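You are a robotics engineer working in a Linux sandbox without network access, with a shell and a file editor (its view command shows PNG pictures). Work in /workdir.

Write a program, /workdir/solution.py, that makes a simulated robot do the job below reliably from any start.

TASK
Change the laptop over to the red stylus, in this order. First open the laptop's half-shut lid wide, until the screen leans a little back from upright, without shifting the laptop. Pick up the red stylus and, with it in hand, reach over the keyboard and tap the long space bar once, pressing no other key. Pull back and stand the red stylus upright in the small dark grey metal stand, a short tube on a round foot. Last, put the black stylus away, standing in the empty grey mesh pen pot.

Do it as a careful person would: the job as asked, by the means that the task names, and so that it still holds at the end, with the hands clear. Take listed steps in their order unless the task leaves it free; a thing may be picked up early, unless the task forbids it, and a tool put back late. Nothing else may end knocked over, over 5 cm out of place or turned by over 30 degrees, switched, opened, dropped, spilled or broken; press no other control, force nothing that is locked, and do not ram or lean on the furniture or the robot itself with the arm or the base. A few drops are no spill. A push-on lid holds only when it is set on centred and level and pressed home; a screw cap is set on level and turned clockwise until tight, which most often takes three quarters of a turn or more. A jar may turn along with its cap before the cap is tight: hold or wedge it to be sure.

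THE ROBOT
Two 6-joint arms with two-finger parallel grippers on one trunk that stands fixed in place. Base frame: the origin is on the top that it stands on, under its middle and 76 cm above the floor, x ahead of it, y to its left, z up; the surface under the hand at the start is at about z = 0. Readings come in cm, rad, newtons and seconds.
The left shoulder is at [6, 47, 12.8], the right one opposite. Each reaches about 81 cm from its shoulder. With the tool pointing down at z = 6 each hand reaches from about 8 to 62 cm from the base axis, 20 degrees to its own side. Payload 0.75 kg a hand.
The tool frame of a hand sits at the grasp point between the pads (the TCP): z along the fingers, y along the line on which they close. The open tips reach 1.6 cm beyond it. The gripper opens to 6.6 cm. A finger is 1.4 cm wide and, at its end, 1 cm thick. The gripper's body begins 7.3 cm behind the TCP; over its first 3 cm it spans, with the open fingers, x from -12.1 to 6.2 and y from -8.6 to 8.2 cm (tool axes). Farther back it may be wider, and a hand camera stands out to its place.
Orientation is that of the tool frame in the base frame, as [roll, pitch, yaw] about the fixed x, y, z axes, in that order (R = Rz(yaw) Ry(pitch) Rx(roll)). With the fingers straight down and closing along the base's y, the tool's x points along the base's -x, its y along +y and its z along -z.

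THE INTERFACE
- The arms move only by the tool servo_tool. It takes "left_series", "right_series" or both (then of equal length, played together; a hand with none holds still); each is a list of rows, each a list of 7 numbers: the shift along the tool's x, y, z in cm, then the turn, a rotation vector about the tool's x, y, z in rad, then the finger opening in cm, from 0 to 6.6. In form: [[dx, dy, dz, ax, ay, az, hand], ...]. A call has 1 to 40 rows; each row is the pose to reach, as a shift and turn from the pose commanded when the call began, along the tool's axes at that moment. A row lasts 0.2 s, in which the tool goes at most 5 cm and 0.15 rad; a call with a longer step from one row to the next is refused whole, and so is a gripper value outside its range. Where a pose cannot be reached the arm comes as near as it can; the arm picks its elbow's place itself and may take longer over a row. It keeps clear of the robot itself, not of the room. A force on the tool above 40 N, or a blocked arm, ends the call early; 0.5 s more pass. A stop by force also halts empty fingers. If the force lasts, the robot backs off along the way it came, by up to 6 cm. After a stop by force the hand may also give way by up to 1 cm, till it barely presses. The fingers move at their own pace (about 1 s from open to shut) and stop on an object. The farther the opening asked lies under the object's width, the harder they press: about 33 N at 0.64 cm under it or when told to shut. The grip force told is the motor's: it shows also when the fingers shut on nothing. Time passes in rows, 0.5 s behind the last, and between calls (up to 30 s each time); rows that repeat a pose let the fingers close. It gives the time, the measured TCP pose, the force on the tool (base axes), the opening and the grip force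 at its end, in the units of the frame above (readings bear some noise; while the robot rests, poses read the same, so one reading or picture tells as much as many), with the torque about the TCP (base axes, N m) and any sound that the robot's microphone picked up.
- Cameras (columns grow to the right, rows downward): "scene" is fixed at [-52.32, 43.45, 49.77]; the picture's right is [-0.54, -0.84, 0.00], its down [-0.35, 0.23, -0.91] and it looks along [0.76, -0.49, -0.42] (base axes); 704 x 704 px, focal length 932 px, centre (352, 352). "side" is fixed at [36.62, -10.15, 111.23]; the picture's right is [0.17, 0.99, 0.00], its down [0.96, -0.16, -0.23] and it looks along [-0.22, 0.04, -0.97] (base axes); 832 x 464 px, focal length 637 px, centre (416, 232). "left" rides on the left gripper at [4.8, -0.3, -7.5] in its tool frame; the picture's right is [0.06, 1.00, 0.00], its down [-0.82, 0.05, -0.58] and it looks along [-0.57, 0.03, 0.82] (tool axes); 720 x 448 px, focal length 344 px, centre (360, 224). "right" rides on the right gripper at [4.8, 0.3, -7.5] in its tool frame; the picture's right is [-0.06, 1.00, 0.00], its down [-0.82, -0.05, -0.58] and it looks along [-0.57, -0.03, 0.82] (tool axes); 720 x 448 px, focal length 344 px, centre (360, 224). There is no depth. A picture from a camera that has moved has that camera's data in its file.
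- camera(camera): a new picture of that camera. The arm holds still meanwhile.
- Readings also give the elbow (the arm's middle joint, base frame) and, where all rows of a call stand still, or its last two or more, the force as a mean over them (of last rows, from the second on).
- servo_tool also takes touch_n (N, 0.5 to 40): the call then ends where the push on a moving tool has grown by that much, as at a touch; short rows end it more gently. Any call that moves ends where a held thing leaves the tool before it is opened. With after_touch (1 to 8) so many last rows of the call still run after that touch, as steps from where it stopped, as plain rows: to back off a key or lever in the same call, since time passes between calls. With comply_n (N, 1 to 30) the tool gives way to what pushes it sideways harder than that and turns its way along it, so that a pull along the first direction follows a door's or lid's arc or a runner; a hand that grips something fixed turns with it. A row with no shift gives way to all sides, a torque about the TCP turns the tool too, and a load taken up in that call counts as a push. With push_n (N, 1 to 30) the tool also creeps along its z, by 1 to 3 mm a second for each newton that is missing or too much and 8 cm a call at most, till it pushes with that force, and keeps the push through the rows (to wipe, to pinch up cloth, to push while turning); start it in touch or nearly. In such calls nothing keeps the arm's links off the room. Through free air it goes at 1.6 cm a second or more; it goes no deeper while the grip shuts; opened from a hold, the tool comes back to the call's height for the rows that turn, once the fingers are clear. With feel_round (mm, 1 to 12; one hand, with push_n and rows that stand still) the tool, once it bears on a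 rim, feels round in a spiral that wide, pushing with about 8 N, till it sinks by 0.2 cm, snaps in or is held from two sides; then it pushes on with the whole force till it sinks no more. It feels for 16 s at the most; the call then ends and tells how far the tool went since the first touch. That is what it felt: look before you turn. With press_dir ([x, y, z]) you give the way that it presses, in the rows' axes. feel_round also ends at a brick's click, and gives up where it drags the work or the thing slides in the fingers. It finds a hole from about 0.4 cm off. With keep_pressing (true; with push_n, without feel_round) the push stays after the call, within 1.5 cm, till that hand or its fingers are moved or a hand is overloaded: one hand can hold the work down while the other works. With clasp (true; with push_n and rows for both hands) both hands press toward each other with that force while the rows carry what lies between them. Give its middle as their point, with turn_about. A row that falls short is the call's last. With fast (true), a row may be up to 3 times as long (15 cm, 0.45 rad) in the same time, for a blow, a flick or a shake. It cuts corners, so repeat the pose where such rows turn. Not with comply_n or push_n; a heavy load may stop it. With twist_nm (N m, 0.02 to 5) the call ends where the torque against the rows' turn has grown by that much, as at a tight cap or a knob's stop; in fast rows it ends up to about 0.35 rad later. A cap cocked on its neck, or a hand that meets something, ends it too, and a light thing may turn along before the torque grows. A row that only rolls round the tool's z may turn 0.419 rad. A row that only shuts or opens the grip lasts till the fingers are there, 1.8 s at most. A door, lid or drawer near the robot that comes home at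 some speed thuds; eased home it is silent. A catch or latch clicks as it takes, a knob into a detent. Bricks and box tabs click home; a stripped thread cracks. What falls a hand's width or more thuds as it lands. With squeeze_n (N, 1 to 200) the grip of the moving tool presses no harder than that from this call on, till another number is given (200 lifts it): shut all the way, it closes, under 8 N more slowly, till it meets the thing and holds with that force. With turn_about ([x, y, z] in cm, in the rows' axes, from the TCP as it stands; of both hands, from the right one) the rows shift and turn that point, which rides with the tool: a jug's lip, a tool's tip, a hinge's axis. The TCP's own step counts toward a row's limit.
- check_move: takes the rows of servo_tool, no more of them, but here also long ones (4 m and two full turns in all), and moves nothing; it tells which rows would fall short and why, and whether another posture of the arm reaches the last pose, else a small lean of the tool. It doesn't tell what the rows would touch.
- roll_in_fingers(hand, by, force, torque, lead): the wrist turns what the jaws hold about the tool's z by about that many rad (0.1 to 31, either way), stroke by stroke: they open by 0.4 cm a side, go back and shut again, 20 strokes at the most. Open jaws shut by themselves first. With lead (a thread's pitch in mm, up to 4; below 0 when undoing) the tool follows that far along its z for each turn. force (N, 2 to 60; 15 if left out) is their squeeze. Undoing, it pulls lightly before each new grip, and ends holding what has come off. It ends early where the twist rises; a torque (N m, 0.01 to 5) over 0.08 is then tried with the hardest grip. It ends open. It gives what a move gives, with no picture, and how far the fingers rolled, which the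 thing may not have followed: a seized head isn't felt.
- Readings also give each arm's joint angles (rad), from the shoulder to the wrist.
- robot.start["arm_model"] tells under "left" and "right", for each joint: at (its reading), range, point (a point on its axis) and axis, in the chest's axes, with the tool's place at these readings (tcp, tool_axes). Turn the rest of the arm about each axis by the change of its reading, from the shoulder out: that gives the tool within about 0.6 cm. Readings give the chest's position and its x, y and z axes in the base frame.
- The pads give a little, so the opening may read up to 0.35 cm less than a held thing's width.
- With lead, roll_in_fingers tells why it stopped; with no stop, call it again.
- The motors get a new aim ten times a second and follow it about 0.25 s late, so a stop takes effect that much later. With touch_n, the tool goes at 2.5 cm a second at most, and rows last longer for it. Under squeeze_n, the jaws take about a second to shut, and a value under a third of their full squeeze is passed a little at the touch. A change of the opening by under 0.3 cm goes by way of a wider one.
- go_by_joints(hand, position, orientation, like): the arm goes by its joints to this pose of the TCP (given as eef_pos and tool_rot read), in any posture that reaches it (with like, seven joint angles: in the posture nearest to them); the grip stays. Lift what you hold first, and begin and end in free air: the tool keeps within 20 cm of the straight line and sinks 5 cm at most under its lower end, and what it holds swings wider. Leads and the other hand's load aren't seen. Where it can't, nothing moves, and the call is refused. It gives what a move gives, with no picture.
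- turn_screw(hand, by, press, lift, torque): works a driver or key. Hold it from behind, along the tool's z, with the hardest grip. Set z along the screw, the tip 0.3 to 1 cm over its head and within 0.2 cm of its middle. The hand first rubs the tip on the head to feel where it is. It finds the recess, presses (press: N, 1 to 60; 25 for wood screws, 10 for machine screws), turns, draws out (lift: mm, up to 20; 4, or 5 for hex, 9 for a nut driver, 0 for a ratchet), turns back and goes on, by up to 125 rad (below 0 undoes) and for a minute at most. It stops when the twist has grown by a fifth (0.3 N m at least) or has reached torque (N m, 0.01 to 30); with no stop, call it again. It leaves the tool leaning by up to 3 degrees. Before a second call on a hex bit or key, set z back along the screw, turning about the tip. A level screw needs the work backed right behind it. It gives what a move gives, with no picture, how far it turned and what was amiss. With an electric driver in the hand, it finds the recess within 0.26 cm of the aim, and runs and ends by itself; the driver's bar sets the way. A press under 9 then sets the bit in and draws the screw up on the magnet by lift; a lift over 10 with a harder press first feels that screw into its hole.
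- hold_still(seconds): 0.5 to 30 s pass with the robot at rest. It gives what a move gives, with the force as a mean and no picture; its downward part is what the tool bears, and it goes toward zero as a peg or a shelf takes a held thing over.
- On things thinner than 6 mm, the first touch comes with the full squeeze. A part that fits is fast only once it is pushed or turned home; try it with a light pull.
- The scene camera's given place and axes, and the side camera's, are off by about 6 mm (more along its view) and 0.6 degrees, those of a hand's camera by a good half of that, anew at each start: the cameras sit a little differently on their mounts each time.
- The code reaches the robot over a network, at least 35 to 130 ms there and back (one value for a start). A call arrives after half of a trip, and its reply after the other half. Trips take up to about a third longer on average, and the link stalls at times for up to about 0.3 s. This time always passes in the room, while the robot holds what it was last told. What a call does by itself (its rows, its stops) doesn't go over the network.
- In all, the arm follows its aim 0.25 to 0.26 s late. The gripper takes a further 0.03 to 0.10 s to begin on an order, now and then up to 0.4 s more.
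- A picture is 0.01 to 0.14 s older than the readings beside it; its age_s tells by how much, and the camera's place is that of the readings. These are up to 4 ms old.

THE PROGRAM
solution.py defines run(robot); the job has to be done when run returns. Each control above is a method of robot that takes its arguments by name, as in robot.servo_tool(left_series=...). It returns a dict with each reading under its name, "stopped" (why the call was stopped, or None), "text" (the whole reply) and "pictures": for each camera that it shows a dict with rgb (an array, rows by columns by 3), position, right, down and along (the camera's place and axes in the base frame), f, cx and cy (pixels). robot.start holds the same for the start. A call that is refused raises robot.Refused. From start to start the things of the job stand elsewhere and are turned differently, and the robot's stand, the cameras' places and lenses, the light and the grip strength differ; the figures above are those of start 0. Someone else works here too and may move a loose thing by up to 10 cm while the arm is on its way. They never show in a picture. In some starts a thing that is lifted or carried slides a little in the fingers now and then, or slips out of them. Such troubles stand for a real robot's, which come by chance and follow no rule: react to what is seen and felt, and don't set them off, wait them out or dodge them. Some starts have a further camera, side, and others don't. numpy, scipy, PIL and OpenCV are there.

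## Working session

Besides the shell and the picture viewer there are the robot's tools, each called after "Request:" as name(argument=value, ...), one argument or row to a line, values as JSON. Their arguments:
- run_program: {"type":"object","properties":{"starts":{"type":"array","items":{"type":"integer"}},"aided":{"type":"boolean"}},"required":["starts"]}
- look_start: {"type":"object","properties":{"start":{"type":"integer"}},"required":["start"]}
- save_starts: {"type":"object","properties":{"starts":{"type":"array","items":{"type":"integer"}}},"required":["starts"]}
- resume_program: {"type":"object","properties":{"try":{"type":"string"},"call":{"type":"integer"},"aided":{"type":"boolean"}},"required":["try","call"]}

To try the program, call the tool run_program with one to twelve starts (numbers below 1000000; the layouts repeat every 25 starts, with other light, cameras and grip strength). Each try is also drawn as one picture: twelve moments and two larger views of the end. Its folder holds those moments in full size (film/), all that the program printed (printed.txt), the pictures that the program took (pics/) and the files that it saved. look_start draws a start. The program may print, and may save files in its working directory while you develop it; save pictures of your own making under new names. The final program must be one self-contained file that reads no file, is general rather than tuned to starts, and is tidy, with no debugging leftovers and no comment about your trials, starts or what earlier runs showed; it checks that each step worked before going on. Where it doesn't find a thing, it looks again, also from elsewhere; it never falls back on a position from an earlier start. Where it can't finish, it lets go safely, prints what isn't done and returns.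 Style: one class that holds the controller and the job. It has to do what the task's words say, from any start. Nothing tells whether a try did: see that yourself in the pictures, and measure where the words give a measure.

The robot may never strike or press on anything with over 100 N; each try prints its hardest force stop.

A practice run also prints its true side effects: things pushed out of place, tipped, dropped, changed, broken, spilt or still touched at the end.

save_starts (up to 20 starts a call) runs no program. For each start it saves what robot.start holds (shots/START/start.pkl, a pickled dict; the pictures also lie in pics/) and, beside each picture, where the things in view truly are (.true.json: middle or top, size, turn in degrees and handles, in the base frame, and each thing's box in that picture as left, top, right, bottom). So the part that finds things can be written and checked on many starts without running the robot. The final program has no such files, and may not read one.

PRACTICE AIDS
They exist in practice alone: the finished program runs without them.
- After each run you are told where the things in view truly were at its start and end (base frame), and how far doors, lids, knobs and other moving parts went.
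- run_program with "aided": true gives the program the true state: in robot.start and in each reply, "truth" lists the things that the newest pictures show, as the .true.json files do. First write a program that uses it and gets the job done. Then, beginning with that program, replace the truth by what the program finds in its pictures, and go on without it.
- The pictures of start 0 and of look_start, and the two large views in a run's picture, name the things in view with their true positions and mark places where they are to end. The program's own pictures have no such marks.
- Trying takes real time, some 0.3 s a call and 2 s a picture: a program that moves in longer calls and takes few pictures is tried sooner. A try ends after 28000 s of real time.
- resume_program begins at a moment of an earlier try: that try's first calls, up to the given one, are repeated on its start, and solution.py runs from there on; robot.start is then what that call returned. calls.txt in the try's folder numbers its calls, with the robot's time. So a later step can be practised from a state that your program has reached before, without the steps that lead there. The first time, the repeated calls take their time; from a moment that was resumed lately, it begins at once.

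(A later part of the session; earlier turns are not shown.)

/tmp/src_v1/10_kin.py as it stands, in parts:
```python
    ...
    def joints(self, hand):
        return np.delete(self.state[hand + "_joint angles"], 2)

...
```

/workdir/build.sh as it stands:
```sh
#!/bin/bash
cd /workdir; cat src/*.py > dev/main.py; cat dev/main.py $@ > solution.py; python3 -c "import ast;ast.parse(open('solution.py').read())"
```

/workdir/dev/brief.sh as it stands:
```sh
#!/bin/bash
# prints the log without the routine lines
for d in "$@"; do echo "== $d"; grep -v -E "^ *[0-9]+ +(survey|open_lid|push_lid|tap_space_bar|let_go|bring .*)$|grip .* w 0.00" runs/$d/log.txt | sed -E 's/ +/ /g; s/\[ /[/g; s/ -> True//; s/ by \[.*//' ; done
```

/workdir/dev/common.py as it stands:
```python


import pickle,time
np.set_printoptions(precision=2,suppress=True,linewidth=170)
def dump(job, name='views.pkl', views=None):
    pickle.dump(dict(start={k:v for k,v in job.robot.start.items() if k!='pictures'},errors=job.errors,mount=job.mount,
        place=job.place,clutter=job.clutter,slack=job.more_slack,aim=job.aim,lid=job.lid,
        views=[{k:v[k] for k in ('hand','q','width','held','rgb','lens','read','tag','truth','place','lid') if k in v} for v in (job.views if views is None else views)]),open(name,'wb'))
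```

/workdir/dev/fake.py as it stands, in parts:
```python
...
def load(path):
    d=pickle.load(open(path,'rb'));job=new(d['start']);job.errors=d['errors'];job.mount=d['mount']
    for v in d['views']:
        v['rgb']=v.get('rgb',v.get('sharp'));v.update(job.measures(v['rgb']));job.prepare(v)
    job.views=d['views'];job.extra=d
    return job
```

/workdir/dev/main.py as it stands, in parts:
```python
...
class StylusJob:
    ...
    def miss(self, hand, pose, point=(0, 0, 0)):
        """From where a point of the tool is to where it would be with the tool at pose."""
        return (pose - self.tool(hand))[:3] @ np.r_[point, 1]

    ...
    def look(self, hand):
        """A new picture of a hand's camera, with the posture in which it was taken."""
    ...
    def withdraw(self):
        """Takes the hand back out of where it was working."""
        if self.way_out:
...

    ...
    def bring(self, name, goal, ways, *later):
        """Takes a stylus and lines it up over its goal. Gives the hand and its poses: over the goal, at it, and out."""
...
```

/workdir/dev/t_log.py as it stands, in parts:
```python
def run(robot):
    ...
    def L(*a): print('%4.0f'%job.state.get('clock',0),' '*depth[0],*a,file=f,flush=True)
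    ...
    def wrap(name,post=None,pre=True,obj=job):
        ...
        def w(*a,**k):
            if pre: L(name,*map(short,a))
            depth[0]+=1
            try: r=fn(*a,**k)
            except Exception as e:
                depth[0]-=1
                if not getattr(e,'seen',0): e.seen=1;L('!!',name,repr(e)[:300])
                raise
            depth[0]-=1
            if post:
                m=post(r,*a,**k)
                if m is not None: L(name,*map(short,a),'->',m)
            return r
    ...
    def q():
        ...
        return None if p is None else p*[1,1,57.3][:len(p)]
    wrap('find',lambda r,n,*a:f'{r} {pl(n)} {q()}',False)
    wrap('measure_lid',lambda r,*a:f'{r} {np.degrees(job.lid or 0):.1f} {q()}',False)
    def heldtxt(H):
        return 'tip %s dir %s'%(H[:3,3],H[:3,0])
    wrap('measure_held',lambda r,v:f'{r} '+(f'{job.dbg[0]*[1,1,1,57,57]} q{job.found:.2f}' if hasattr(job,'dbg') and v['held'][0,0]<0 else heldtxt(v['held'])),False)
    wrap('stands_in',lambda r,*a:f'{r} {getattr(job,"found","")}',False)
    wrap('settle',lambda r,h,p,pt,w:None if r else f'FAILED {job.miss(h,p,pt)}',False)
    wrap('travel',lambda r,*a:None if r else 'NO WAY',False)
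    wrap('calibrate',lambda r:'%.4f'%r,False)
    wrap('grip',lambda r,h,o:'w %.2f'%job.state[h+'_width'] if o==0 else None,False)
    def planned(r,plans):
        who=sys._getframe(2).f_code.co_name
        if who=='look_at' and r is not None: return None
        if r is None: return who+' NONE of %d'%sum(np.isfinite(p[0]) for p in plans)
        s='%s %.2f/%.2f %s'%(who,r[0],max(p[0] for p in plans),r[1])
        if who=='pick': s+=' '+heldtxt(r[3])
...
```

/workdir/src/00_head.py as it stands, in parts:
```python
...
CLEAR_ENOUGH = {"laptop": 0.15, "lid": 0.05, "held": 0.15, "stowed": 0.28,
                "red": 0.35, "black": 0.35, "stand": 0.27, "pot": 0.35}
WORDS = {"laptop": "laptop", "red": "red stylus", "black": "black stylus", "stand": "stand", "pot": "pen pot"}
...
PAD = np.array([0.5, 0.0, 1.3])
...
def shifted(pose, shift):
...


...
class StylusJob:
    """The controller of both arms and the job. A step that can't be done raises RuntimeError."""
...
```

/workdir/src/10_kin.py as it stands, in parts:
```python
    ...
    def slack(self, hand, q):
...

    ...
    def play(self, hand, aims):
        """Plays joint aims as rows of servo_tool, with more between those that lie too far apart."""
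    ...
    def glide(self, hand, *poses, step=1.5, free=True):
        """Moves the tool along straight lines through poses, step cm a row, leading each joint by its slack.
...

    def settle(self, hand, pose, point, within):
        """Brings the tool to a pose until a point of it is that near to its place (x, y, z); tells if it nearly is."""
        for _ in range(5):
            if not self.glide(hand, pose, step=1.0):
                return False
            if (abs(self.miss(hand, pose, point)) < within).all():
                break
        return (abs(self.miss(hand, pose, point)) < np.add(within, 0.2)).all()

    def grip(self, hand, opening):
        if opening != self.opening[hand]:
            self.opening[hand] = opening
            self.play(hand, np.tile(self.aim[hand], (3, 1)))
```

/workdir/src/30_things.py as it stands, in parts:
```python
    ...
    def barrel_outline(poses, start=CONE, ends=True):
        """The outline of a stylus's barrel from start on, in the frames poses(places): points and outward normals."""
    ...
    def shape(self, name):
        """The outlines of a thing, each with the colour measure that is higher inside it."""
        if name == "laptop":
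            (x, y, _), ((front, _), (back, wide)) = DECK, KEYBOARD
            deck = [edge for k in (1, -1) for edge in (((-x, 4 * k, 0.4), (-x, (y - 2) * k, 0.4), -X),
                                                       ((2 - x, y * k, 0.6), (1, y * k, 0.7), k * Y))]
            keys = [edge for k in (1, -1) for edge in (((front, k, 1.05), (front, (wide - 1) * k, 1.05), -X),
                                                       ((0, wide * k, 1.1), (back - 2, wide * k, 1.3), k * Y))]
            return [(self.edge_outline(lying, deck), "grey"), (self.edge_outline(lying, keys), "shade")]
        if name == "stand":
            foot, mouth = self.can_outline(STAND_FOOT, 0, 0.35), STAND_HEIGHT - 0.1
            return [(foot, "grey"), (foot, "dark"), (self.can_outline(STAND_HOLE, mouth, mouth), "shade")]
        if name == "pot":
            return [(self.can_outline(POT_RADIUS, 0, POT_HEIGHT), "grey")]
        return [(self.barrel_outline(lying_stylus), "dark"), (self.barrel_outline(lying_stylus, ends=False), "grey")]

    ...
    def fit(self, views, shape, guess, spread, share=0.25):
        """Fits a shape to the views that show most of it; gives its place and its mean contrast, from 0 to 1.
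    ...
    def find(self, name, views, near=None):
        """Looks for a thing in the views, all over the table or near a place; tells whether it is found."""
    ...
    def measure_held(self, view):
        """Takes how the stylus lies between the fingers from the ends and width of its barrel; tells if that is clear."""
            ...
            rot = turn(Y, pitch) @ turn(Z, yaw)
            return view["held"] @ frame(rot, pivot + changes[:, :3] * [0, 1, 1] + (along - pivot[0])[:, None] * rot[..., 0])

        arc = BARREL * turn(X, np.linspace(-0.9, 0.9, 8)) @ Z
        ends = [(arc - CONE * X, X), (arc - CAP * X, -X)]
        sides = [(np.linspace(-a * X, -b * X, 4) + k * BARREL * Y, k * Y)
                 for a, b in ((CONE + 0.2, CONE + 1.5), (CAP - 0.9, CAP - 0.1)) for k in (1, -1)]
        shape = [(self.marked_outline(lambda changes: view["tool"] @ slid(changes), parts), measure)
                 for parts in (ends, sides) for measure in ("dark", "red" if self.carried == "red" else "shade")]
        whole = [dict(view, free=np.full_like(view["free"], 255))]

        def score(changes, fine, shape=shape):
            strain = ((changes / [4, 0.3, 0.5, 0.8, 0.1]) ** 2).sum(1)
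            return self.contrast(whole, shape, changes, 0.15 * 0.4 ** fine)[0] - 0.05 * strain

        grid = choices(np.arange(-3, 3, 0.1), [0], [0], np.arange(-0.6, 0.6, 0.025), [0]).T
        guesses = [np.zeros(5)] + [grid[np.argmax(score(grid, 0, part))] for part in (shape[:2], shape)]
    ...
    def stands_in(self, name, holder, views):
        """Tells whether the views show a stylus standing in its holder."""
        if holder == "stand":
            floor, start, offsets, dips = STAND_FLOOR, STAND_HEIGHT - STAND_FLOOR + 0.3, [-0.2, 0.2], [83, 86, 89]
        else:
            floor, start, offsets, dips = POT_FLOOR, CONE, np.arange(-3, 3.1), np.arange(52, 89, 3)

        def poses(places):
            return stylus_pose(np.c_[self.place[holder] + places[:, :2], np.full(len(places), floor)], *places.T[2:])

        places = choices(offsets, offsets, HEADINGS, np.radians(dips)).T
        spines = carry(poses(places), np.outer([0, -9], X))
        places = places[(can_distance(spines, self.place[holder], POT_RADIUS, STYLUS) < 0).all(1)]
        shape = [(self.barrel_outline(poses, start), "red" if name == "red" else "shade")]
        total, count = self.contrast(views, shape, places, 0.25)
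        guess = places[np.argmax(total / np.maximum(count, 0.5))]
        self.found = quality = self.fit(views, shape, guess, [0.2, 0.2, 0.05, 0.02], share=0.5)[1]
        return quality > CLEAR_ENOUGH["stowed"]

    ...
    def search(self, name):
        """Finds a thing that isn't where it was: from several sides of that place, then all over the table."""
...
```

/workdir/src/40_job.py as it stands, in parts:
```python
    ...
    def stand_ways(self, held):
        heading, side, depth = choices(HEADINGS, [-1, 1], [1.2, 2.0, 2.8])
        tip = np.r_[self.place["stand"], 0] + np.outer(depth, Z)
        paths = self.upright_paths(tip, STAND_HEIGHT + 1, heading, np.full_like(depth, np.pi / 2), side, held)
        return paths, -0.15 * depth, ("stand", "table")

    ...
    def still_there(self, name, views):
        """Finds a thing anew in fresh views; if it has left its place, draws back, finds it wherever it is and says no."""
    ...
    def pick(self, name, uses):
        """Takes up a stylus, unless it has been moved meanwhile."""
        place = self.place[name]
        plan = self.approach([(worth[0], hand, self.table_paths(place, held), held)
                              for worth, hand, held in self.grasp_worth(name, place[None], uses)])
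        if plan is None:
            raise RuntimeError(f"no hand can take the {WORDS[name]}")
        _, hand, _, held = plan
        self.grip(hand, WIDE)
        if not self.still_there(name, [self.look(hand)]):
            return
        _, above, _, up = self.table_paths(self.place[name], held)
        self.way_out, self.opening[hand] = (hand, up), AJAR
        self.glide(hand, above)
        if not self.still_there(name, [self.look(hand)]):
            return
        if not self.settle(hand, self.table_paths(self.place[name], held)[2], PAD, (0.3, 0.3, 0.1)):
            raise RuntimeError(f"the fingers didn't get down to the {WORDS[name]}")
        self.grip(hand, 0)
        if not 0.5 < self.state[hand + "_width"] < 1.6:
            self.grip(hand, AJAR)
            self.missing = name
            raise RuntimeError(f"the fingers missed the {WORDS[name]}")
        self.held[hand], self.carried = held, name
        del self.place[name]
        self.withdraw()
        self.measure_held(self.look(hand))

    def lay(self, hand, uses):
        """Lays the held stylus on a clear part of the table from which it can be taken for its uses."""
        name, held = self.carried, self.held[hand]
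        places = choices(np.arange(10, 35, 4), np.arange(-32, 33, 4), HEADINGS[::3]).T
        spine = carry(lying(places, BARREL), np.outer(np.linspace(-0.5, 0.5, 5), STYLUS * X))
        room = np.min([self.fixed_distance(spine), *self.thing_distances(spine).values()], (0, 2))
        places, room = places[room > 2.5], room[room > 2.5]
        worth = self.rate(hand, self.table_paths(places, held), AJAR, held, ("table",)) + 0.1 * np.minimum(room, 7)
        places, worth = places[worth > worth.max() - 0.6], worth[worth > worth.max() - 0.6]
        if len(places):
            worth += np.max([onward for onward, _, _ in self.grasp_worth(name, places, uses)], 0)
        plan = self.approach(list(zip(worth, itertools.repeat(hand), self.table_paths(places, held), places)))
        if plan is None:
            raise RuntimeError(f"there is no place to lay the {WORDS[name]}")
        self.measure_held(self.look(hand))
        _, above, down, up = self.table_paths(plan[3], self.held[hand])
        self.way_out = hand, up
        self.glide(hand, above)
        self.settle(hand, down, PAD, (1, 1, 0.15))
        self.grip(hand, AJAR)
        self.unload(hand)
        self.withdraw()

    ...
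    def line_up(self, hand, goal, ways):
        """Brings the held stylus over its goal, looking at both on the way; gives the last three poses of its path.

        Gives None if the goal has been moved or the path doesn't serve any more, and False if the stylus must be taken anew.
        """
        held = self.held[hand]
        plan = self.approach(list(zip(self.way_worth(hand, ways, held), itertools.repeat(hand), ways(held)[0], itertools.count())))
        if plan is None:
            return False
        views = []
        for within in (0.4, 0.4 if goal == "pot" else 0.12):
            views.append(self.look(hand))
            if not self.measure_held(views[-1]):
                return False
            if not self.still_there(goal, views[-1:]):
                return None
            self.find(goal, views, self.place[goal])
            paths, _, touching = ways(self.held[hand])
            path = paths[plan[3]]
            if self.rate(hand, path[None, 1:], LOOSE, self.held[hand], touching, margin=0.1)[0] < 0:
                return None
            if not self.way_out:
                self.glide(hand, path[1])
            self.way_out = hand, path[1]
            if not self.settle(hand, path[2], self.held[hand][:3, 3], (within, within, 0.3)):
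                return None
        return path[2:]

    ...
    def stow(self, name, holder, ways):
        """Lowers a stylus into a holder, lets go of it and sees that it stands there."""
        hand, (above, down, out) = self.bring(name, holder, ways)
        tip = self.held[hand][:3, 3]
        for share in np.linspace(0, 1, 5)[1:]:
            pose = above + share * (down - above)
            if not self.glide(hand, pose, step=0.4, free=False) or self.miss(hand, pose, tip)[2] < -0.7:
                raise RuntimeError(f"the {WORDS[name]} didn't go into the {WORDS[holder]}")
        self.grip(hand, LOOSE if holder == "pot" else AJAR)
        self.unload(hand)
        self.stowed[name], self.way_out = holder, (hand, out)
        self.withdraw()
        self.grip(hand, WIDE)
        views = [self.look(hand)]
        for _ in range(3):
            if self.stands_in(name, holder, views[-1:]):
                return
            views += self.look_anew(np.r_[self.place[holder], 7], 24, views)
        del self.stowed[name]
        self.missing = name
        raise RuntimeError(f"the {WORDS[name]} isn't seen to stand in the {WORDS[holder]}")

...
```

```bash
cd /workdir && python3 - <<'EOF'
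def rep(a,b):
    global s
    assert s.count(a)==1,a
    s=s.replace(a,b)
p='src/00_head.py';s=open(p).read()
rep('''WORDS =''','''# The colour measure that marks each stylus's barrel.
COLOUR = {"red": "red", "black": "shade"}
WORDS =''')
rep('"red": 0.35, "black": 0.35','"red": 0.3, "black": 0.3')
open(p,'w').write(s)
p='src/30_things.py';s=open(p).read()
rep('''        return [(self.barrel_outline(lying_stylus), "dark"), (self.barrel_outline(lying_stylus, ends=False), "grey")]''',
'''        barrel = self.barrel_outline(lying_stylus)
        return [(barrel, "dark"), (barrel, COLOUR[name]), (self.barrel_outline(lying_stylus, ends=False), "grey")]''')
rep('''"red" if self.carried == "red" else "shade"''','COLOUR[self.carried]')
rep('''"red" if name == "red" else "shade"''','COLOUR[name]')
open(p,'w').write(s)
p='dev/t_log.py';s=open(p).read()
rep('''    wrap('travel',''','''    def glided(r,h,*poses,**k):
        who=[sys._getframe(i).f_code.co_name for i in range(2,5)]
        if who[0] in('stow','tap_space_bar') or who[0]=='settle':
            pt=PAD if job.held[h] is None else job.held[h][:3,3]
            return f"#{who[0]} {who[2] if who[0]=='settle' else ''} miss {job.miss(h,poses[-1],pt)} F {np.round(job.state[h+'_ft_force'])} lag {np.round(1000*(job.joints[h]-job.aim[h]))}"
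    wrap('glide',glided,False)
    wrap('travel',''')
rep('''if m is not None: L(name,*map(short,a),'->',m)''','''if m is not None: L(m) if m[0]=='#' else L(name,*map(short,a),'->',m)''')
open(p,'w').write(s)
EOF
sed -i 's/|grip .\* w 0.00"/|grip .* w 0.0|#"/' dev/brief.sh; ./build.sh dev/common.py dev/t_log.py; cd dev; cat > r8.py <<'EOF'
from fake import *
# negatives: fits of a stylus where none lies
rng=np.random.default_rng(0)
for r in sys.argv[1:]:
    job=load('../runs/%s/steps.pkl'%r);V=job.views;P=V[19]['place'];out={'red':[],'black':[]}
    for v in V[::3]:
        if v['held'] is not None: continue
        cam=v['pose'];
        for k in range(4):
            ray=cam[:3,:3]@[rng.uniform(-.5,.5),rng.uniform(-.5,0),1]
            if ray[2]>-.4: continue
            p=np.r_[(cam[:3,3]-ray*cam[2,3]/ray[2])[:2],rng.uniform(0,6.3)]
            pl=v['place'] or P
            if any(n in pl and np.linalg.norm(pl[n][:2]-p[:2])<8 for n in out): continue
            for n in out: out[n].append(job.fit([v],job.shape(n),p,[.3,.3,.03],share=.1)[1])
    print(r,{n:np.sort(x)[-4:] for n,x in out.items()},len(out['red']))
EOF
python3 r8.py 015_start33 015_start47 015_start38 015_start51
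```

```text
015_start33 {'red': array([0.02, 0.02, 0.03, 0.04]), 'black': array([0.02, 0.02, 0.04, 0.05])} 23
015_start47 {'red': array([0.03, 0.04, 0.05, 0.05]), 'black': array([0.05, 0.06, 0.06, 0.07])} 29
015_start38 {'red': array([0.03, 0.04, 0.04, 0.14]), 'black': array([0.04, 0.05, 0.05, 0.17])} 28
015_start51 {'red': array([0.01, 0.02, 0.02, 0.04]), 'black': array([0.02, 0.02, 0.02, 0.05])} 20
```

Request:
run_program(
  starts=[37,38,47],
)

```text
start 37: the program ran to its end; ended at 309 s after 241 calls; force stops 0; side effects: none; picture: runs/016_start37/film.png
truly, at the start (base frame, cm): laptop lid middle [37.2, 10.2, 7.8], turned to 35.0 degrees (shut 0.0, open 105.0); stylus middle [14.4, -3.4, 0.5], turned 30.0 degrees; space bar middle [34.5, 12.3, 1.1], slid to -0.0 (shut 0.0, open 0.1); stylus stand top [21.7, -11.5, 0.8], turned -16.0 degrees; stylus middle [4.3, 27.6, 0.5], turned 94.0 degrees; pens top [21.2, -29.0, 0.4], turned 122.0 degrees; mug middle [28.0, -46.0, 5.3], turned 115.0 degrees; coaster middle [28.8, -47.6, 0.3], turned -90.0 degrees; trackpad middle [28.5, 9.4, 0.8], slid to -0.0 (shut 0.0, open 0.1); left alt key middle [34.0, 18.0, 1.1], slid to -0.0 (shut 0.0, open 0.1); teaspoon middle [30.0, -55.5, 0.7], turned -6.0 degrees; letter v key middle [36.4, 13.0, 1.1], slid to -0.0 (shut 0.0, open 0.1); letter c key middle [36.2, 14.9, 1.1], slid to -0.0 (shut 0.0, open 0.1); letter b key middle [36.5, 11.1, 1.1], slid to -0.0 (shut 0.0, open 0.1); letter x key middle [36.0, 16.8, 1.1], slid to -0.0 (shut 0.0, open 0.1); fn key middle [33.8, 19.9, 1.1], slid to -0.0 (shut 0.0, open 0.1)
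truly, at the end (base frame, cm): laptop lid middle [49.2, 11.2, 11.7], turned to 103.7 degrees (shut 0.0, open 105.0); stylus middle [22.1, -11.5, 6.9], turned 39.0 degrees; space bar middle [34.5, 12.3, 1.1], slid to -0.0 (shut 0.0, open 0.1); stylus stand top [21.7, -11.6, 0.8], turned -16.0 degrees; stylus middle [21.2, -27.2, 6.3], turned 92.0 degrees; pens top [21.2, -29.0, 0.4], turned 122.0 degrees; mug middle [28.0, -46.0, 5.3], turned 115.0 degrees; coaster middle [28.8, -47.6, 0.3], turned -90.0 degrees; teaspoon middle [30.0, -55.5, 0.7], turned -6.0 degrees; sticky notes middle [41.0, -52.0, 0.5], turned -76.0 degrees; pen pot middle [21.2, -29.0, 4.9], turned 122.0 degrees; lid middle [48.0, -76.0, 21.0], turned -90.0 degrees; memory card middle [14.2, -36.5, 0.1], turned -20.0 degrees; tumbler middle [47.0, -64.0, 4.6], turned -90.0 degrees; kitchen timer dial middle [33.0, -73.0, 4.8], turned to 0.0 degrees (shut 0.0, open 355.0); kitchen timer middle [33.0, -73.0, 1.7], turned -100.0 degrees
truly, parts that move: laptop lid turns from 0 (shut) to 105 (open) degrees: 35 at the start, 35 to 103.7 on the way, 103.7 at the end; space bar slides from 0 (shut) to 1 (open) mm: -0 at the start, -0 to -0 on the way, -0 at the end; trackpad slides from 0 (shut) to 1 (open) mm: -0 at the start, -0 to -0 on the way, -0 at the end; left alt key slides from 0 (shut) to 1 (open) mm: -0 at the start, -0 to -0 on the way, -0 at the end; letter v key slides from 0 (shut) to 1 (open) mm: -0 at the start, -0 to -0 on the way, -0 at the end; letter c key slides from 0 (shut) to 1 (open) mm: -0 at the start, -0 to -0 on the way, -0 at the end; letter b key slides from 0 (shut) to 1 (open) mm: -0 at the start, -0 to -0 on the way, -0 at the end; letter x key slides from 0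 (shut) to 1 (open) mm: -0 at the start, -0 to -0 on the way, -0 at the end
Trying to stand the red stylus in the stand: the red stylus didn't go into the stand.
All steps are done.

start 38: the program ran to its end; ended at 295 s after 217 calls; force stops 0; side effects: none; picture: runs/016_start38/film.png
truly, at the start (base frame, cm): laptop lid middle [47.2, 10.2, 7.8], turned to 35.0 degrees (shut 0.0, open 105.0); stylus middle [13.2, 11.5, 0.5], turned -158.0 degrees; space bar middle [44.5, 12.3, 1.1], slid to -0.0 (shut 0.0, open 0.1); stylus stand top [9.8, -12.0, 0.8], turned 100.0 degrees; stylus middle [13.1, 29.2, 0.5], turned 28.0 degrees; pens top [34.0, -16.8, 0.4], turned 82.0 degrees; mug middle [38.0, -46.0, 5.3], turned 115.0 degrees; coaster middle [38.8, -47.6, 0.3], turned -90.0 degrees; trackpad middle [38.5, 9.4, 0.8], slid to -0.0 (shut 0.0, open 0.1); memory card middle [24.2, -36.5, 0.1], turned -20.0 degrees; fn key middle [43.8, 19.9, 1.1], slid to -0.0 (shut 0.0, open 0.1); left alt key middle [44.0, 18.0, 1.1], slid to -0.0 (shut 0.0, open 0.1); left ctrl key middle [43.6, 22.3, 1.1], slid to -0.0 (shut 0.0, open 0.1); teaspoon middle [40.0, -55.5, 0.7], turned -6.0 degrees; left shift key middle [45.6, 21.8, 1.1], slid to -0.0 (shut 0.0, open 0.1); letter z key middle [45.9, 18.7, 1.1], slid to -0.0 (shut 0.0, open 0.1)
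truly, at the end (base frame, cm): laptop lid middle [59.2, 11.2, 11.7], turned to 104.1 degrees (shut 0.0, open 105.0); stylus middle [10.2, -12.1, 6.9], turned 43.0 degrees; space bar middle [44.5, 12.3, 1.1], slid to -0.0 (shut 0.0, open 0.1); stylus stand top [9.9, -12.2, 0.8], turned 100.0 degrees; stylus middle [34.9, -18.9, 6.3], turned -69.0 degrees; pens top [34.0, -16.8, 0.4], turned 82.0 degrees; mug middle [38.0, -46.0, 5.3], turned 115.0 degrees; charging plug middle [35.0, 52.6, 0.4], turned -180.0 degrees; coaster middle [38.8, -47.6, 0.3], turned -90.0 degrees; charging cord middle [27.3, 58.4, 0.2]; memory card middle [24.2, -36.5, 0.1], turned -20.0 degrees; teaspoon middle [40.0, -55.5, 0.7], turned -6.0 degrees; sticky notes middle [51.0, -52.0, 0.5], turned -76.0 degrees; computer mouse middle [17.5, -26.0, 1.9], turned 6.0 degrees; notebook middle [23.0, -70.0, 0.7], turned -98.0 degrees; kitchen timer dial middle [43.0, -73.0, 4.8], turned to 0.0 degrees (shut 0.0, open 355.0)
truly, parts that move: laptop lid turns from 0 (shut) to 105 (open) degrees: 35 at the start, 35 to 104.1 on the way, 104.1 at the end; space bar slides from 0 (shut) to 1 (open) mm: -0 at the start, -0 to -0 on the way, -0 at the end; trackpad slides from 0 (shut) to 1 (open) mm: -0 at the start, -0 to -0 on the way, -0 at the end; fn key slides from 0 (shut) to 1 (open) mm: -0 at the start, -0 to -0 on the way, -0 at the end; left alt key slides from 0 (shut) to 1 (open) mm: -0 at the start, -0 to -0 on the way, -0 at the end; left ctrl key slides from 0 (shut) to 1 (open) mm: -0 at the start, -0 to -0 on the way, -0 at the end; left shift key slides from 0 (shut) to 1 (open) mm: -0 at the start, -0 to -0 on the way, -0 at the end; letter z key slides from 0 (shut) to 1 (open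) mm: -0 at the start, -0 to -0 on the way, -0 at the end
Trying to stand the red stylus in the stand: the red stylus didn't go into the stand.
All steps are done.

start 47: the program ran to its end; ended at 323 s after 257 calls; force stops 1, the hardest at 46 N; side effects: none; picture: runs/016_start47/film.png
truly, at the start (base frame, cm): laptop lid middle [42.2, 10.2, 7.8], turned to 35.0 degrees (shut 0.0, open 105.0); stylus middle [13.4, 7.8, 0.5], turned 65.0 degrees; space bar middle [39.5, 12.3, 1.1], slid to -0.0 (shut 0.0, open 0.1); stylus stand top [14.7, -8.0, 0.8], turned 119.0 degrees; stylus middle [12.8, 32.8, 0.5], turned 146.0 degrees; pens top [28.2, -28.7, 0.4], turned 88.0 degrees; mug middle [33.0, -46.0, 5.3], turned 115.0 degrees; coaster middle [33.8, -47.6, 0.3], turned -90.0 degrees; fn key middle [38.8, 19.9, 1.1], slid to -0.0 (shut 0.0, open 0.1); left ctrl key middle [38.6, 22.3, 1.1], slid to -0.0 (shut 0.0, open 0.1); left alt key middle [39.0, 18.0, 1.1], slid to -0.0 (shut 0.0, open 0.1); pen pot middle [28.2, -28.7, 4.9], turned 88.0 degrees; left shift key middle [40.6, 21.8, 1.1], slid to -0.0 (shut 0.0, open 0.1); teaspoon middle [35.0, -55.5, 0.7], turned -6.0 degrees; letter z key middle [40.9, 18.7, 1.1], slid to -0.0 (shut 0.0, open 0.1); trackpad middle [33.5, 9.4, 0.8], slid to -0.0 (shut 0.0, open 0.1)
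truly, at the end (base frame, cm): laptop lid middle [54.2, 11.2, 11.7], turned to 103.8 degrees (shut 0.0, open 105.0); stylus middle [15.2, -8.3, 6.9], turned -27.0 degrees; space bar middle [39.5, 12.3, 1.1], slid to -0.0 (shut 0.0, open 0.1); stylus stand top [14.7, -8.0, 0.8], turned 119.0 degrees; stylus middle [29.4, -30.3, 6.2], turned -65.0 degrees; pens top [28.2, -28.7, 0.4], turned 88.0 degrees; mug middle [33.0, -46.0, 5.3], turned 115.0 degrees; coaster middle [33.8, -47.6, 0.3], turned -90.0 degrees; pen pot middle [28.2, -28.7, 4.9], turned 88.0 degrees; teaspoon middle [35.0, -55.5, 0.7], turned -6.0 degrees; charging cord middle [22.3, 58.4, 0.2]; memory card middle [19.2, -36.5, 0.1], turned -20.0 degrees; sticky notes middle [46.0, -52.0, 0.5], turned -76.0 degrees; lid middle [53.0, -76.0, 21.0], turned -90.0 degrees; kitchen timer dial middle [38.0, -73.0, 4.8], turned to 0.0 degrees (shut 0.0, open 355.0); tumbler middle [52.0, -64.0, 4.6], turned -90.0 degrees
truly, parts that move: laptop lid turns from 0 (shut) to 105 (open) degrees: 35 at the start, 35 to 103.8 on the way, 103.8 at the end; space bar slides from 0 (shut) to 1 (open) mm: -0 at the start, -0 to -0 on the way, -0 at the end; fn key slides from 0 (shut) to 1 (open) mm: -0 at the start, -0 to -0 on the way, -0 at the end; left ctrl key slides from 0 (shut) to 1 (open) mm: -0 at the start, -0 to -0 on the way, -0 at the end; left alt key slides from 0 (shut) to 1 (open) mm: -0 at the start, -0 to -0 on the way, -0 at the end; left shift key slides from 0 (shut) to 1 (open) mm: -0 at the start, -0 to -0 on the way, -0 at the end; letter z key slides from 0 (shut) to 1 (open) mm: -0 at the start, -0 to -0 on the way, -0 at the end; trackpad slides from 0 (shut) to 1 (open) mm: -0 at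 the start, -0 to -0 on the way, -0 at the end
Trying to put the black stylus in the pen pot: the fingers missed the black stylus.
All steps are done.
```

```bash
cd /workdir && for r in 016_start37 016_start38; do echo $r; awk '/stow red/{p=1} /stow black/{p=0} p' runs/$r/log.txt | grep -E "#|!!|find" | sed -E 's/ +/ /g; s/\[ /[/g'; done;  awk '/stow black/{p=1} p' runs/016_start47/log.txt | grep -E "#|!!|appr|note" | sed -E 's/ +/ /g; s/\[ /[/g' | head -22 | cut -c1-150
```

```text
016_start37
 188 find stand v26 [21.45 -11.61] -> True [21.45 -11.7 ] [0.69, 0.69]
 188 find stand v26 [21.45 -11.7 ] -> True [21.44 -11.7 ] [0.69, 0.69]
 194 #settle line_up miss [0.23 -0.11 0.1 ] F [3. -3. 5.] lag [-2. 3. 3. -8. 4. 5.]
 195 find stand v27 [21.44 -11.7 ] -> True [21.43 -11.53] [0.58, 0.58]
 195 find stand v26,27 [21.43 -11.53] -> True [21.46 -11.66] [0.62, 0.62]
 198 #settle line_up miss [-0.03 0.05 0.07] F [-11. 18. -2.] lag [-1. 8. 14. 0. 4. -6.]
 199 #stow miss [0.11 -0.01 0.07] F [3. -4. 5.] lag [-2. 7. -2. -5. 7. 3.]
 200 #stow miss [0.11 0.03 0. ] F [3. -4. 4.] lag [-2. 8. -5. -5. 9. 2.]
 202 #stow miss [0.17 0.29 -0.86] F [0. 2. 10.] lag [-2. -1. -10. 3. 12. 8.]
 202 !! stow RuntimeError("the red stylus didn't go into the stand")
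 206 find stand v28 [21.46 -11.66] -> True [21.35 -11.75] [0.65, 0.65]
 206 find stand v28 [21.35 -11.75] -> True [21.35 -11.75] [0.65, 0.65]
 212 #settle line_up miss [0.12 -0.1 0.07] F [1. -4. 5.] lag [4. 4. 0. -10. 6. 6.]
 213 find stand v29 [21.35 -11.75] -> True [21.41 -11.73] [0.62, 0.6]
 213 find stand v28,29 [21.41 -11.73] -> True [21.38 -11.73] [0.63, 0.63]
 216 #settle line_up miss [-0.19 0.02 0. ] F [-10. 15. -0.] lag [2. 6. 16. -1. 3. -8.]
 217 #settle line_up miss [-0.06 -0.11 0.17] F [10. -17. -4.] lag [-3. 44. 4. -5. -1. -1.]
 218 #stow miss [0.1 -0. 0.13] F [1. 2. 4.] lag [-1. 7. -0. -11. 3. 12.]
 219 #stow miss [-0.06 -0.01 0.03] F [3. -4. 6.] lag [2. 7. -2. -6. 7. 5.]
 220 #stow miss [-0. 0. 0.02] F [3. -3. 6.] lag [-2. 4. -0. -12. 2. 10.]
 222 #stow miss [0.02 0.05 -0.04] F [3. -3. 5.] lag [-1. 5. -5. -14. 5. 12.]
016_start38
 198 find stand v26 [10.08 -11.96] -> True [10.11 -12.07] [0.65, 0.65]
 198 find stand v26 [10.11 -12.07] -> True [10.11 -12.07] [0.65, 0.65]
 204 #settle line_up miss [0.11 -0.04 0.13] F [2. -3. 5.] lag [-1. 9. -5. -12. 6. 11.]
 206 find stand v27 [10.11 -12.07] -> True [10.08 -11.87] [0.61, 0.6]
 206 find stand v26,27 [10.08 -11.87] -> True [10.13 -12.01] [0.6, 0.6]
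 208 #settle line_up miss [0.07 -0.11 0.1 ] F [7. -19. -3.] lag [4. 48. -2. -12. -5. 8.]
 210 #stow miss [-0.08 -0.03 0.09] F [2. -5. 4.] lag [2. 10. -6. -13. 9. 6.]
 211 #stow miss [-0.11 0.01 0.02] F [0. -3. 5.] lag [0. 10. -9. -14. 10. 10.]
 212 #stow miss [-0.03 0.26 -0.79] F [4. -2. 9.] lag [-5. -1. -10. -3. 10. 11.]
 212 !! stow RuntimeError("the red stylus didn't go into the stand")
 217 find stand v28 [10.13 -12.01] -> True [10.13 -12.21] [0.66, 0.66]
 217 find stand v28 [10.13 -12.21] -> True [10.13 -12.21] [0.66, 0.66]
 224 #settle line_up miss [0.05 -0.03 0.06] F [2. -2. 4.] lag [-2. 4. 1. -2. 2. -3.]
 225 find stand v29 [10.13 -12.21] -> True [10.15 -12.18] [0.62, 0.62]
 225 find stand v28,29 [10.15 -12.18] -> True [10.14 -12.2 ] [0.64, 0.64]
 228 #settle line_up miss [-0.03 0.11 -0.09] F [-3. 14. 1.] lag [-2. 6. 12. -7. 3. 4.]
 230 #stow miss [0.05 -0.01 0.1 ] F [0. -3. 4.] lag [-2. 6. -1. -3. 6. -4.]
 231 #stow miss [-0.02 -0.07 0.11] F [2. -1. 4.] lag [-1. 4. -2. -18. 1. 13.]
 233 #stow miss [0.05 -0.04 0.05] F [0. -3. 5.] lag [0. 4. -3. -14. -9. 14.]
 234 #stow miss [0.12 -0.12 0.06] F [0. -4. 5.] lag [1. 3. -2. -21. -7. 21.]
 211 approach . -> pick 0.55/0.75 left tip [-5.7 0. -0.35] dir [-0.97 0. -0.26]
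 217 #settle pick miss [0.06 0.03 -0.16] F [1. 2. 22.] lag [-2. -12. -3. -0. 11. 6.]
 218 #settle pick miss [0.06 0.03 -0.15] F [-1. 1. 24.] lag [7. -13. -4. -0. 13. 6.]
 219 #settle pick miss [0.06 0.03 -0.15] F [-1. 1. 31.] lag [8. -14. -4. -0. 15. 5.]
 220 #settle pick miss [0.04 0.03 -0.15] F [-2. -3. 32.] lag [4. -15. -5. 3. 17. 5.]
 221 #settle pick miss [0.04 0.03 -0.15] F [-4. -2. 32.] lag [3. -16. -5. 5. 19. 5.]
 222 note v -> stopped stopped in row 1 (left hand): the force on the tool passed its limit at 46 N (the readings are from after the stop); the comman
 223 !! pick RuntimeError('the fingers missed the black stylus')
 245 approach . -> pick 0.47/0.75 left tip [6.16 -0. -0.83] dir [0.94 -0. -0.34]
 252 #settle pick miss [-0.01 0.08 -0. ] F [2. 1. 7.] lag [-1. -4. -5. -3. 6. 7.]
 264 approach . -> lay 5.43/5.44 left [10. 20. 1.57]
 269 #settle lay miss [0.02 -0.04 0.01] F [1. 2. 13.] lag [-5. -4. -3. 5. 10. -9.]
 281 approach . -> pick 3.74/3.74 right tip [-4.68 0. 5.62] dir [-0.77 0. 0.64]
 288 #settle pick miss [-0.01 -0.01 0.04] F [-0. 4. 4.] lag [4. 10. -13. -7. 23. 9.]
 296 approach . -> line_up -0.05/-0.05 right 274
 302 #settle line_up miss [-0.04 -0.15 -0.02] F [0. 1. 7.] lag [5. -3. -4. 6. 4. 1.]
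 305 #settle line_up miss [-0. -0.08 0.04] F [-6. -9. -5.] lag [2. -1. 15. 2. -5. 4.]
 307 #stow miss [-0.02 -0.09 0.13] F [1. 1. 8.] lag [-1. -2. 1. 3. 0. 2.]
 309 #stow miss [-0.07 -0.13 0.02] F [0. 3. 6.] lag [6. -1. -3. 3. 2. -2.]
 310 #stow miss [-0.05 -0.02 0.09] F [0. 3. 7.] lag [5. -3. 1. 3. -1. -2.]
 312 #stow miss [-0.11 0.01 0.04] F [0. 2. 7.] lag [-0. -1. -4. 6. 4. -2.]
```

```bash
cd /workdir && grep -h -E "#settle (pick|lay)|#tap" runs/016_*/log.txt | sed -E 's/ +/ /g; s/\[ /[/g' | cut -c1-70; python3 - <<'EOF'
def rep(a,b):
    global s
    assert s.count(a)==1,a
    s=s.replace(a,b)
p='src/10_kin.py';s=open(p).read()
rep('''    def settle(self, hand, pose, point, within):
        """Brings the tool to a pose until a point of it is that near to its place (x, y, z); tells if it nearly is."""
        for _ in range(5):
            if not self.glide(hand, pose, step=1.0):
                return False
''','''    def settle(self, hand, pose, point, within, free=True):
        """Brings the tool to a pose until a point of it is that near to its place (x, y, z); tells if it nearly is."""
        for _ in range(5 if free else 2):
            if not self.glide(hand, pose, step=0.8, free=free):
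                return False
''')
rep('''        if opening != self.opening[hand]:
            self.opening[hand] = opening
            self.play(hand, np.tile(self.aim[hand], (3, 1)))''','''        """Sets the fingers, with each joint's aim in the middle of its slack, so that the arm presses on nothing."""
        if opening != self.opening[hand]:
            self.opening[hand], q = opening, self.joints[hand]
            self.play(hand, np.tile(q - self.slack(hand, q).mean(0), (3, 1)))''')
open(p,'w').write(s)
p='src/40_job.py';s=open(p).read()
rep('''PAD, (0.3, 0.3, 0.1)):''','''PAD, (0.3, 0.3, 0.15), free=False):''')
rep('''PAD, (1, 1, 0.15))''','''PAD, (1, 1, 0.2), free=False)''')
rep('''[1.2, 2.0, 2.8])''','''[1.2, 1.7, 2.2])''')
rep('''        views = []
        for within in (0.4, 0.4 if goal == "pot" else 0.12):
            views.append(self.look(hand))
            if not self.measure_held(views[-1]):
                return False
            if not self.still_there(goal, views[-1:]):
                return None
            self.find(goal, views, self.place[goal])
''','''        for within in (0.4, 0.4 if goal == "pot" else 0.12):
            view = self.look(hand)
            if not self.measure_held(view):
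                return False
            if not self.still_there(goal, [view]):
                return None
''')
rep('''[2] < -0.7:''','''[2] < -0.55:''')
open(p,'w').write(s)
EOF
./build.sh dev/common.py dev/t_log.py
```

```text
 164 #settle pick miss [0.03 -0.05 0.09] F [4. -0. 9.] lag [-4. 6. -3.
 184 #tap_space_bar miss [-0.2 -0.06 0.08] F [-1. 0. -8.] lag [1. 39. 
 237 #settle pick miss [0.09 -0.01 -0.04] F [1. -2. 8.] lag [3. -7. -1
 254 #settle lay miss [-0.05 -0. 0. ] F [1. -2. 12.] lag [-4. 1. -3. 3
 275 #settle pick miss [0.12 0.11 0.1 ] F [2. 5. 7.] lag [-1. 0. 9. -1
 170 #settle pick miss [-0.09 -0.03 0.03] F [-1. -4. 4.] lag [4. 2. 2.
 194 #tap_space_bar miss [0.02 -0. -0.02] F [-0. 0. -8.] lag [-2. 38. 
 254 #settle pick miss [0.03 0.03 0.02] F [3. -0. 7.] lag [-4. -2. -3.
 162 #settle pick miss [0.04 -0.01 0.07] F [3. 0. 10.] lag [-4. 1. -2.
 182 #tap_space_bar miss [-0.09 -0.16 0.17] F [3. -2. -7.] lag [2. 40.
 217 #settle pick miss [0.06 0.03 -0.16] F [1. 2. 22.] lag [-2. -12. -
 218 #settle pick miss [0.06 0.03 -0.15] F [-1. 1. 24.] lag [7. -13. -
 219 #settle pick miss [0.06 0.03 -0.15] F [-1. 1. 31.] lag [8. -14. -
 220 #settle pick miss [0.04 0.03 -0.15] F [-2. -3. 32.] lag [4. -15. 
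 221 #settle pick miss [0.04 0.03 -0.15] F [-4. -2. 32.] lag [3. -16. 
 252 #settle pick miss [-0.01 0.08 -0. ] F [2. 1. 7.] lag [-1. -4. -5.
 269 #settle lay miss [0.02 -0.04 0.01] F [1. 2. 13.] lag [-5. -4. -3.
 288 #settle pick miss [-0.01 -0.01 0.04] F [-0. 4. 4.] lag [4. 10. -1
```

```bash
cd /workdir && cat > dev/scan.py <<'EOF'
# unusual events in logs: python3 dev/scan.py 015 016
import sys,glob,re,numpy as np
for pre in sys.argv[1:]:
  for f in sorted(glob.glob('/workdir/runs/%s*/log.txt'%pre)):
    out=[];L=open(f).read().split('\n');n=0
    for i,l in enumerate(L):
        l=re.sub(r' +',' ',l).replace('[ ','[').strip()
        m=re.search(r'measure_held v(\d+) -> (\w+) \[(.*?)\] q(\S+)',l)
        if m:
            c=np.array(m.group(3).split(),float)
            if abs(c[0])>.35 or abs(c[3])>2.5 or m.group(2)=='False' or float(m.group(4))<.3: out.append(l)
        m=re.search(r'find (\w+) v(\S+) \[(.*?)\] -> (\w+) \[(.*?)\] \[(.*?)[,\]]',l)
        if m:
            a,b=(np.array(m.group(k).split(),float) for k in(3,5))
            if m.group(4)=='False' or np.linalg.norm((a-b)[:2])>.8 or float(m.group(6))<.36: out.append(l)
        if re.search(r'!!|search|REFUSED|NO WAY|FAILED|NONE|Traceback|stopped stopped|stands_in.*False',l) or ('heard' in l and 'click' not in l): out.append(l[:170])
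        if 'heard' in l and 'click' in l: n+=1
    st=re.findall(r'stands_in .*-> True (\d\.\d\d)','\n'.join(L))
    print('==',f.split('/')[-2],'clicks',n,'stow',*st,'lid',*re.findall(r'shade -> \w+ (\S+)','\n'.join(L)),'picks',sum(bool(re.search(r'^ *\d+ +pick ',l)) for l in L),L[-2].strip())
    for l in out[:14]: print('   ',l)
    if len(out)>14: print('    ...',len(out))
EOF
python3 dev/scan.py 015_start3 015_start49 015_start51 016; cat > dev/t_tap.py <<'EOF'


def split_tap(self):
    hand, (above, down, _) = self.bring("red", "laptop", self.tap_ways, self.stand_ways)
    tip=self.held[hand][:3,3]
    for d in (-0.5,-0.2,0,0.15,0.3,0.45,0.65):
        self.glide(hand, shifted(down, -d * Z), step=0.45, free=False)
        print(d,self.state['heard'],self.miss(hand,down,tip),np.round(self.state[hand+'_ft_force']))
    self.glide(hand,above);print(self.state['heard']);self.withdraw()
    raise SystemExit
StylusJob.tap_space_bar=split_tap
_run=run
def run(robot):
    try: _run(robot)
    except SystemExit: pass
EOF
./build.sh dev/common.py dev/t_log.py dev/t_tap.py
```

```text
== 015_start33 clicks 1 stow 0.72 0.47 lid 103.7 picks 3 313  real 528
== 015_start36 clicks 1 stow 0.55 0.61 lid 104.8 picks 4 328  real 526
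== 015_start37 clicks 1 stow 0.68 0.43 lid 104.2 picks 3 317  real 532
    203 !! stow RuntimeError("the red stylus didn't go into the stand")
    208 measure_held v28 -> True [0.11 0.02 -0.05 -2.61 0.28] q0.48
== 015_start38 clicks 1 stow 0.61 0.48 lid 104.6 picks 2 288  real 474
    206 !! stow RuntimeError("the red stylus didn't go into the stand")
== 015_start49 clicks 1 stow 0.63 0.51 lid 102.7 picks 3 282  real 467
== 015_start51 clicks 1 stow 0.62 0.52 lid 103.1 picks 2 263  real 446
    194 measure_held v26 -> True [0.59 -0. -0.03 -0.06 -0.08] q0.53
== 016_start37 clicks 1 stow 0.64 0.62 lid 104.5 picks 3 309  real 435
    202 !! stow RuntimeError("the red stylus didn't go into the stand")
== 016_start38 clicks 1 stow 0.72 0.40 lid 105.0 picks 2 295  real 395
    212 !! stow RuntimeError("the red stylus didn't go into the stand")
== 016_start47 clicks 1 stow 0.61 0.44 lid 104.1 picks 4 322  real 439
    222 note v -> stopped stopped in row 1 (left hand): the force on the tool passed its limit at 46 N (the readings are from after the stop); the commanded pose is now the m
    223 !! pick RuntimeError('the fingers missed the black stylus')
    225 search black
    292 measure_held v39 -> True [0.07 -0. 0.06 -0.21 0.21] q0.21
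```

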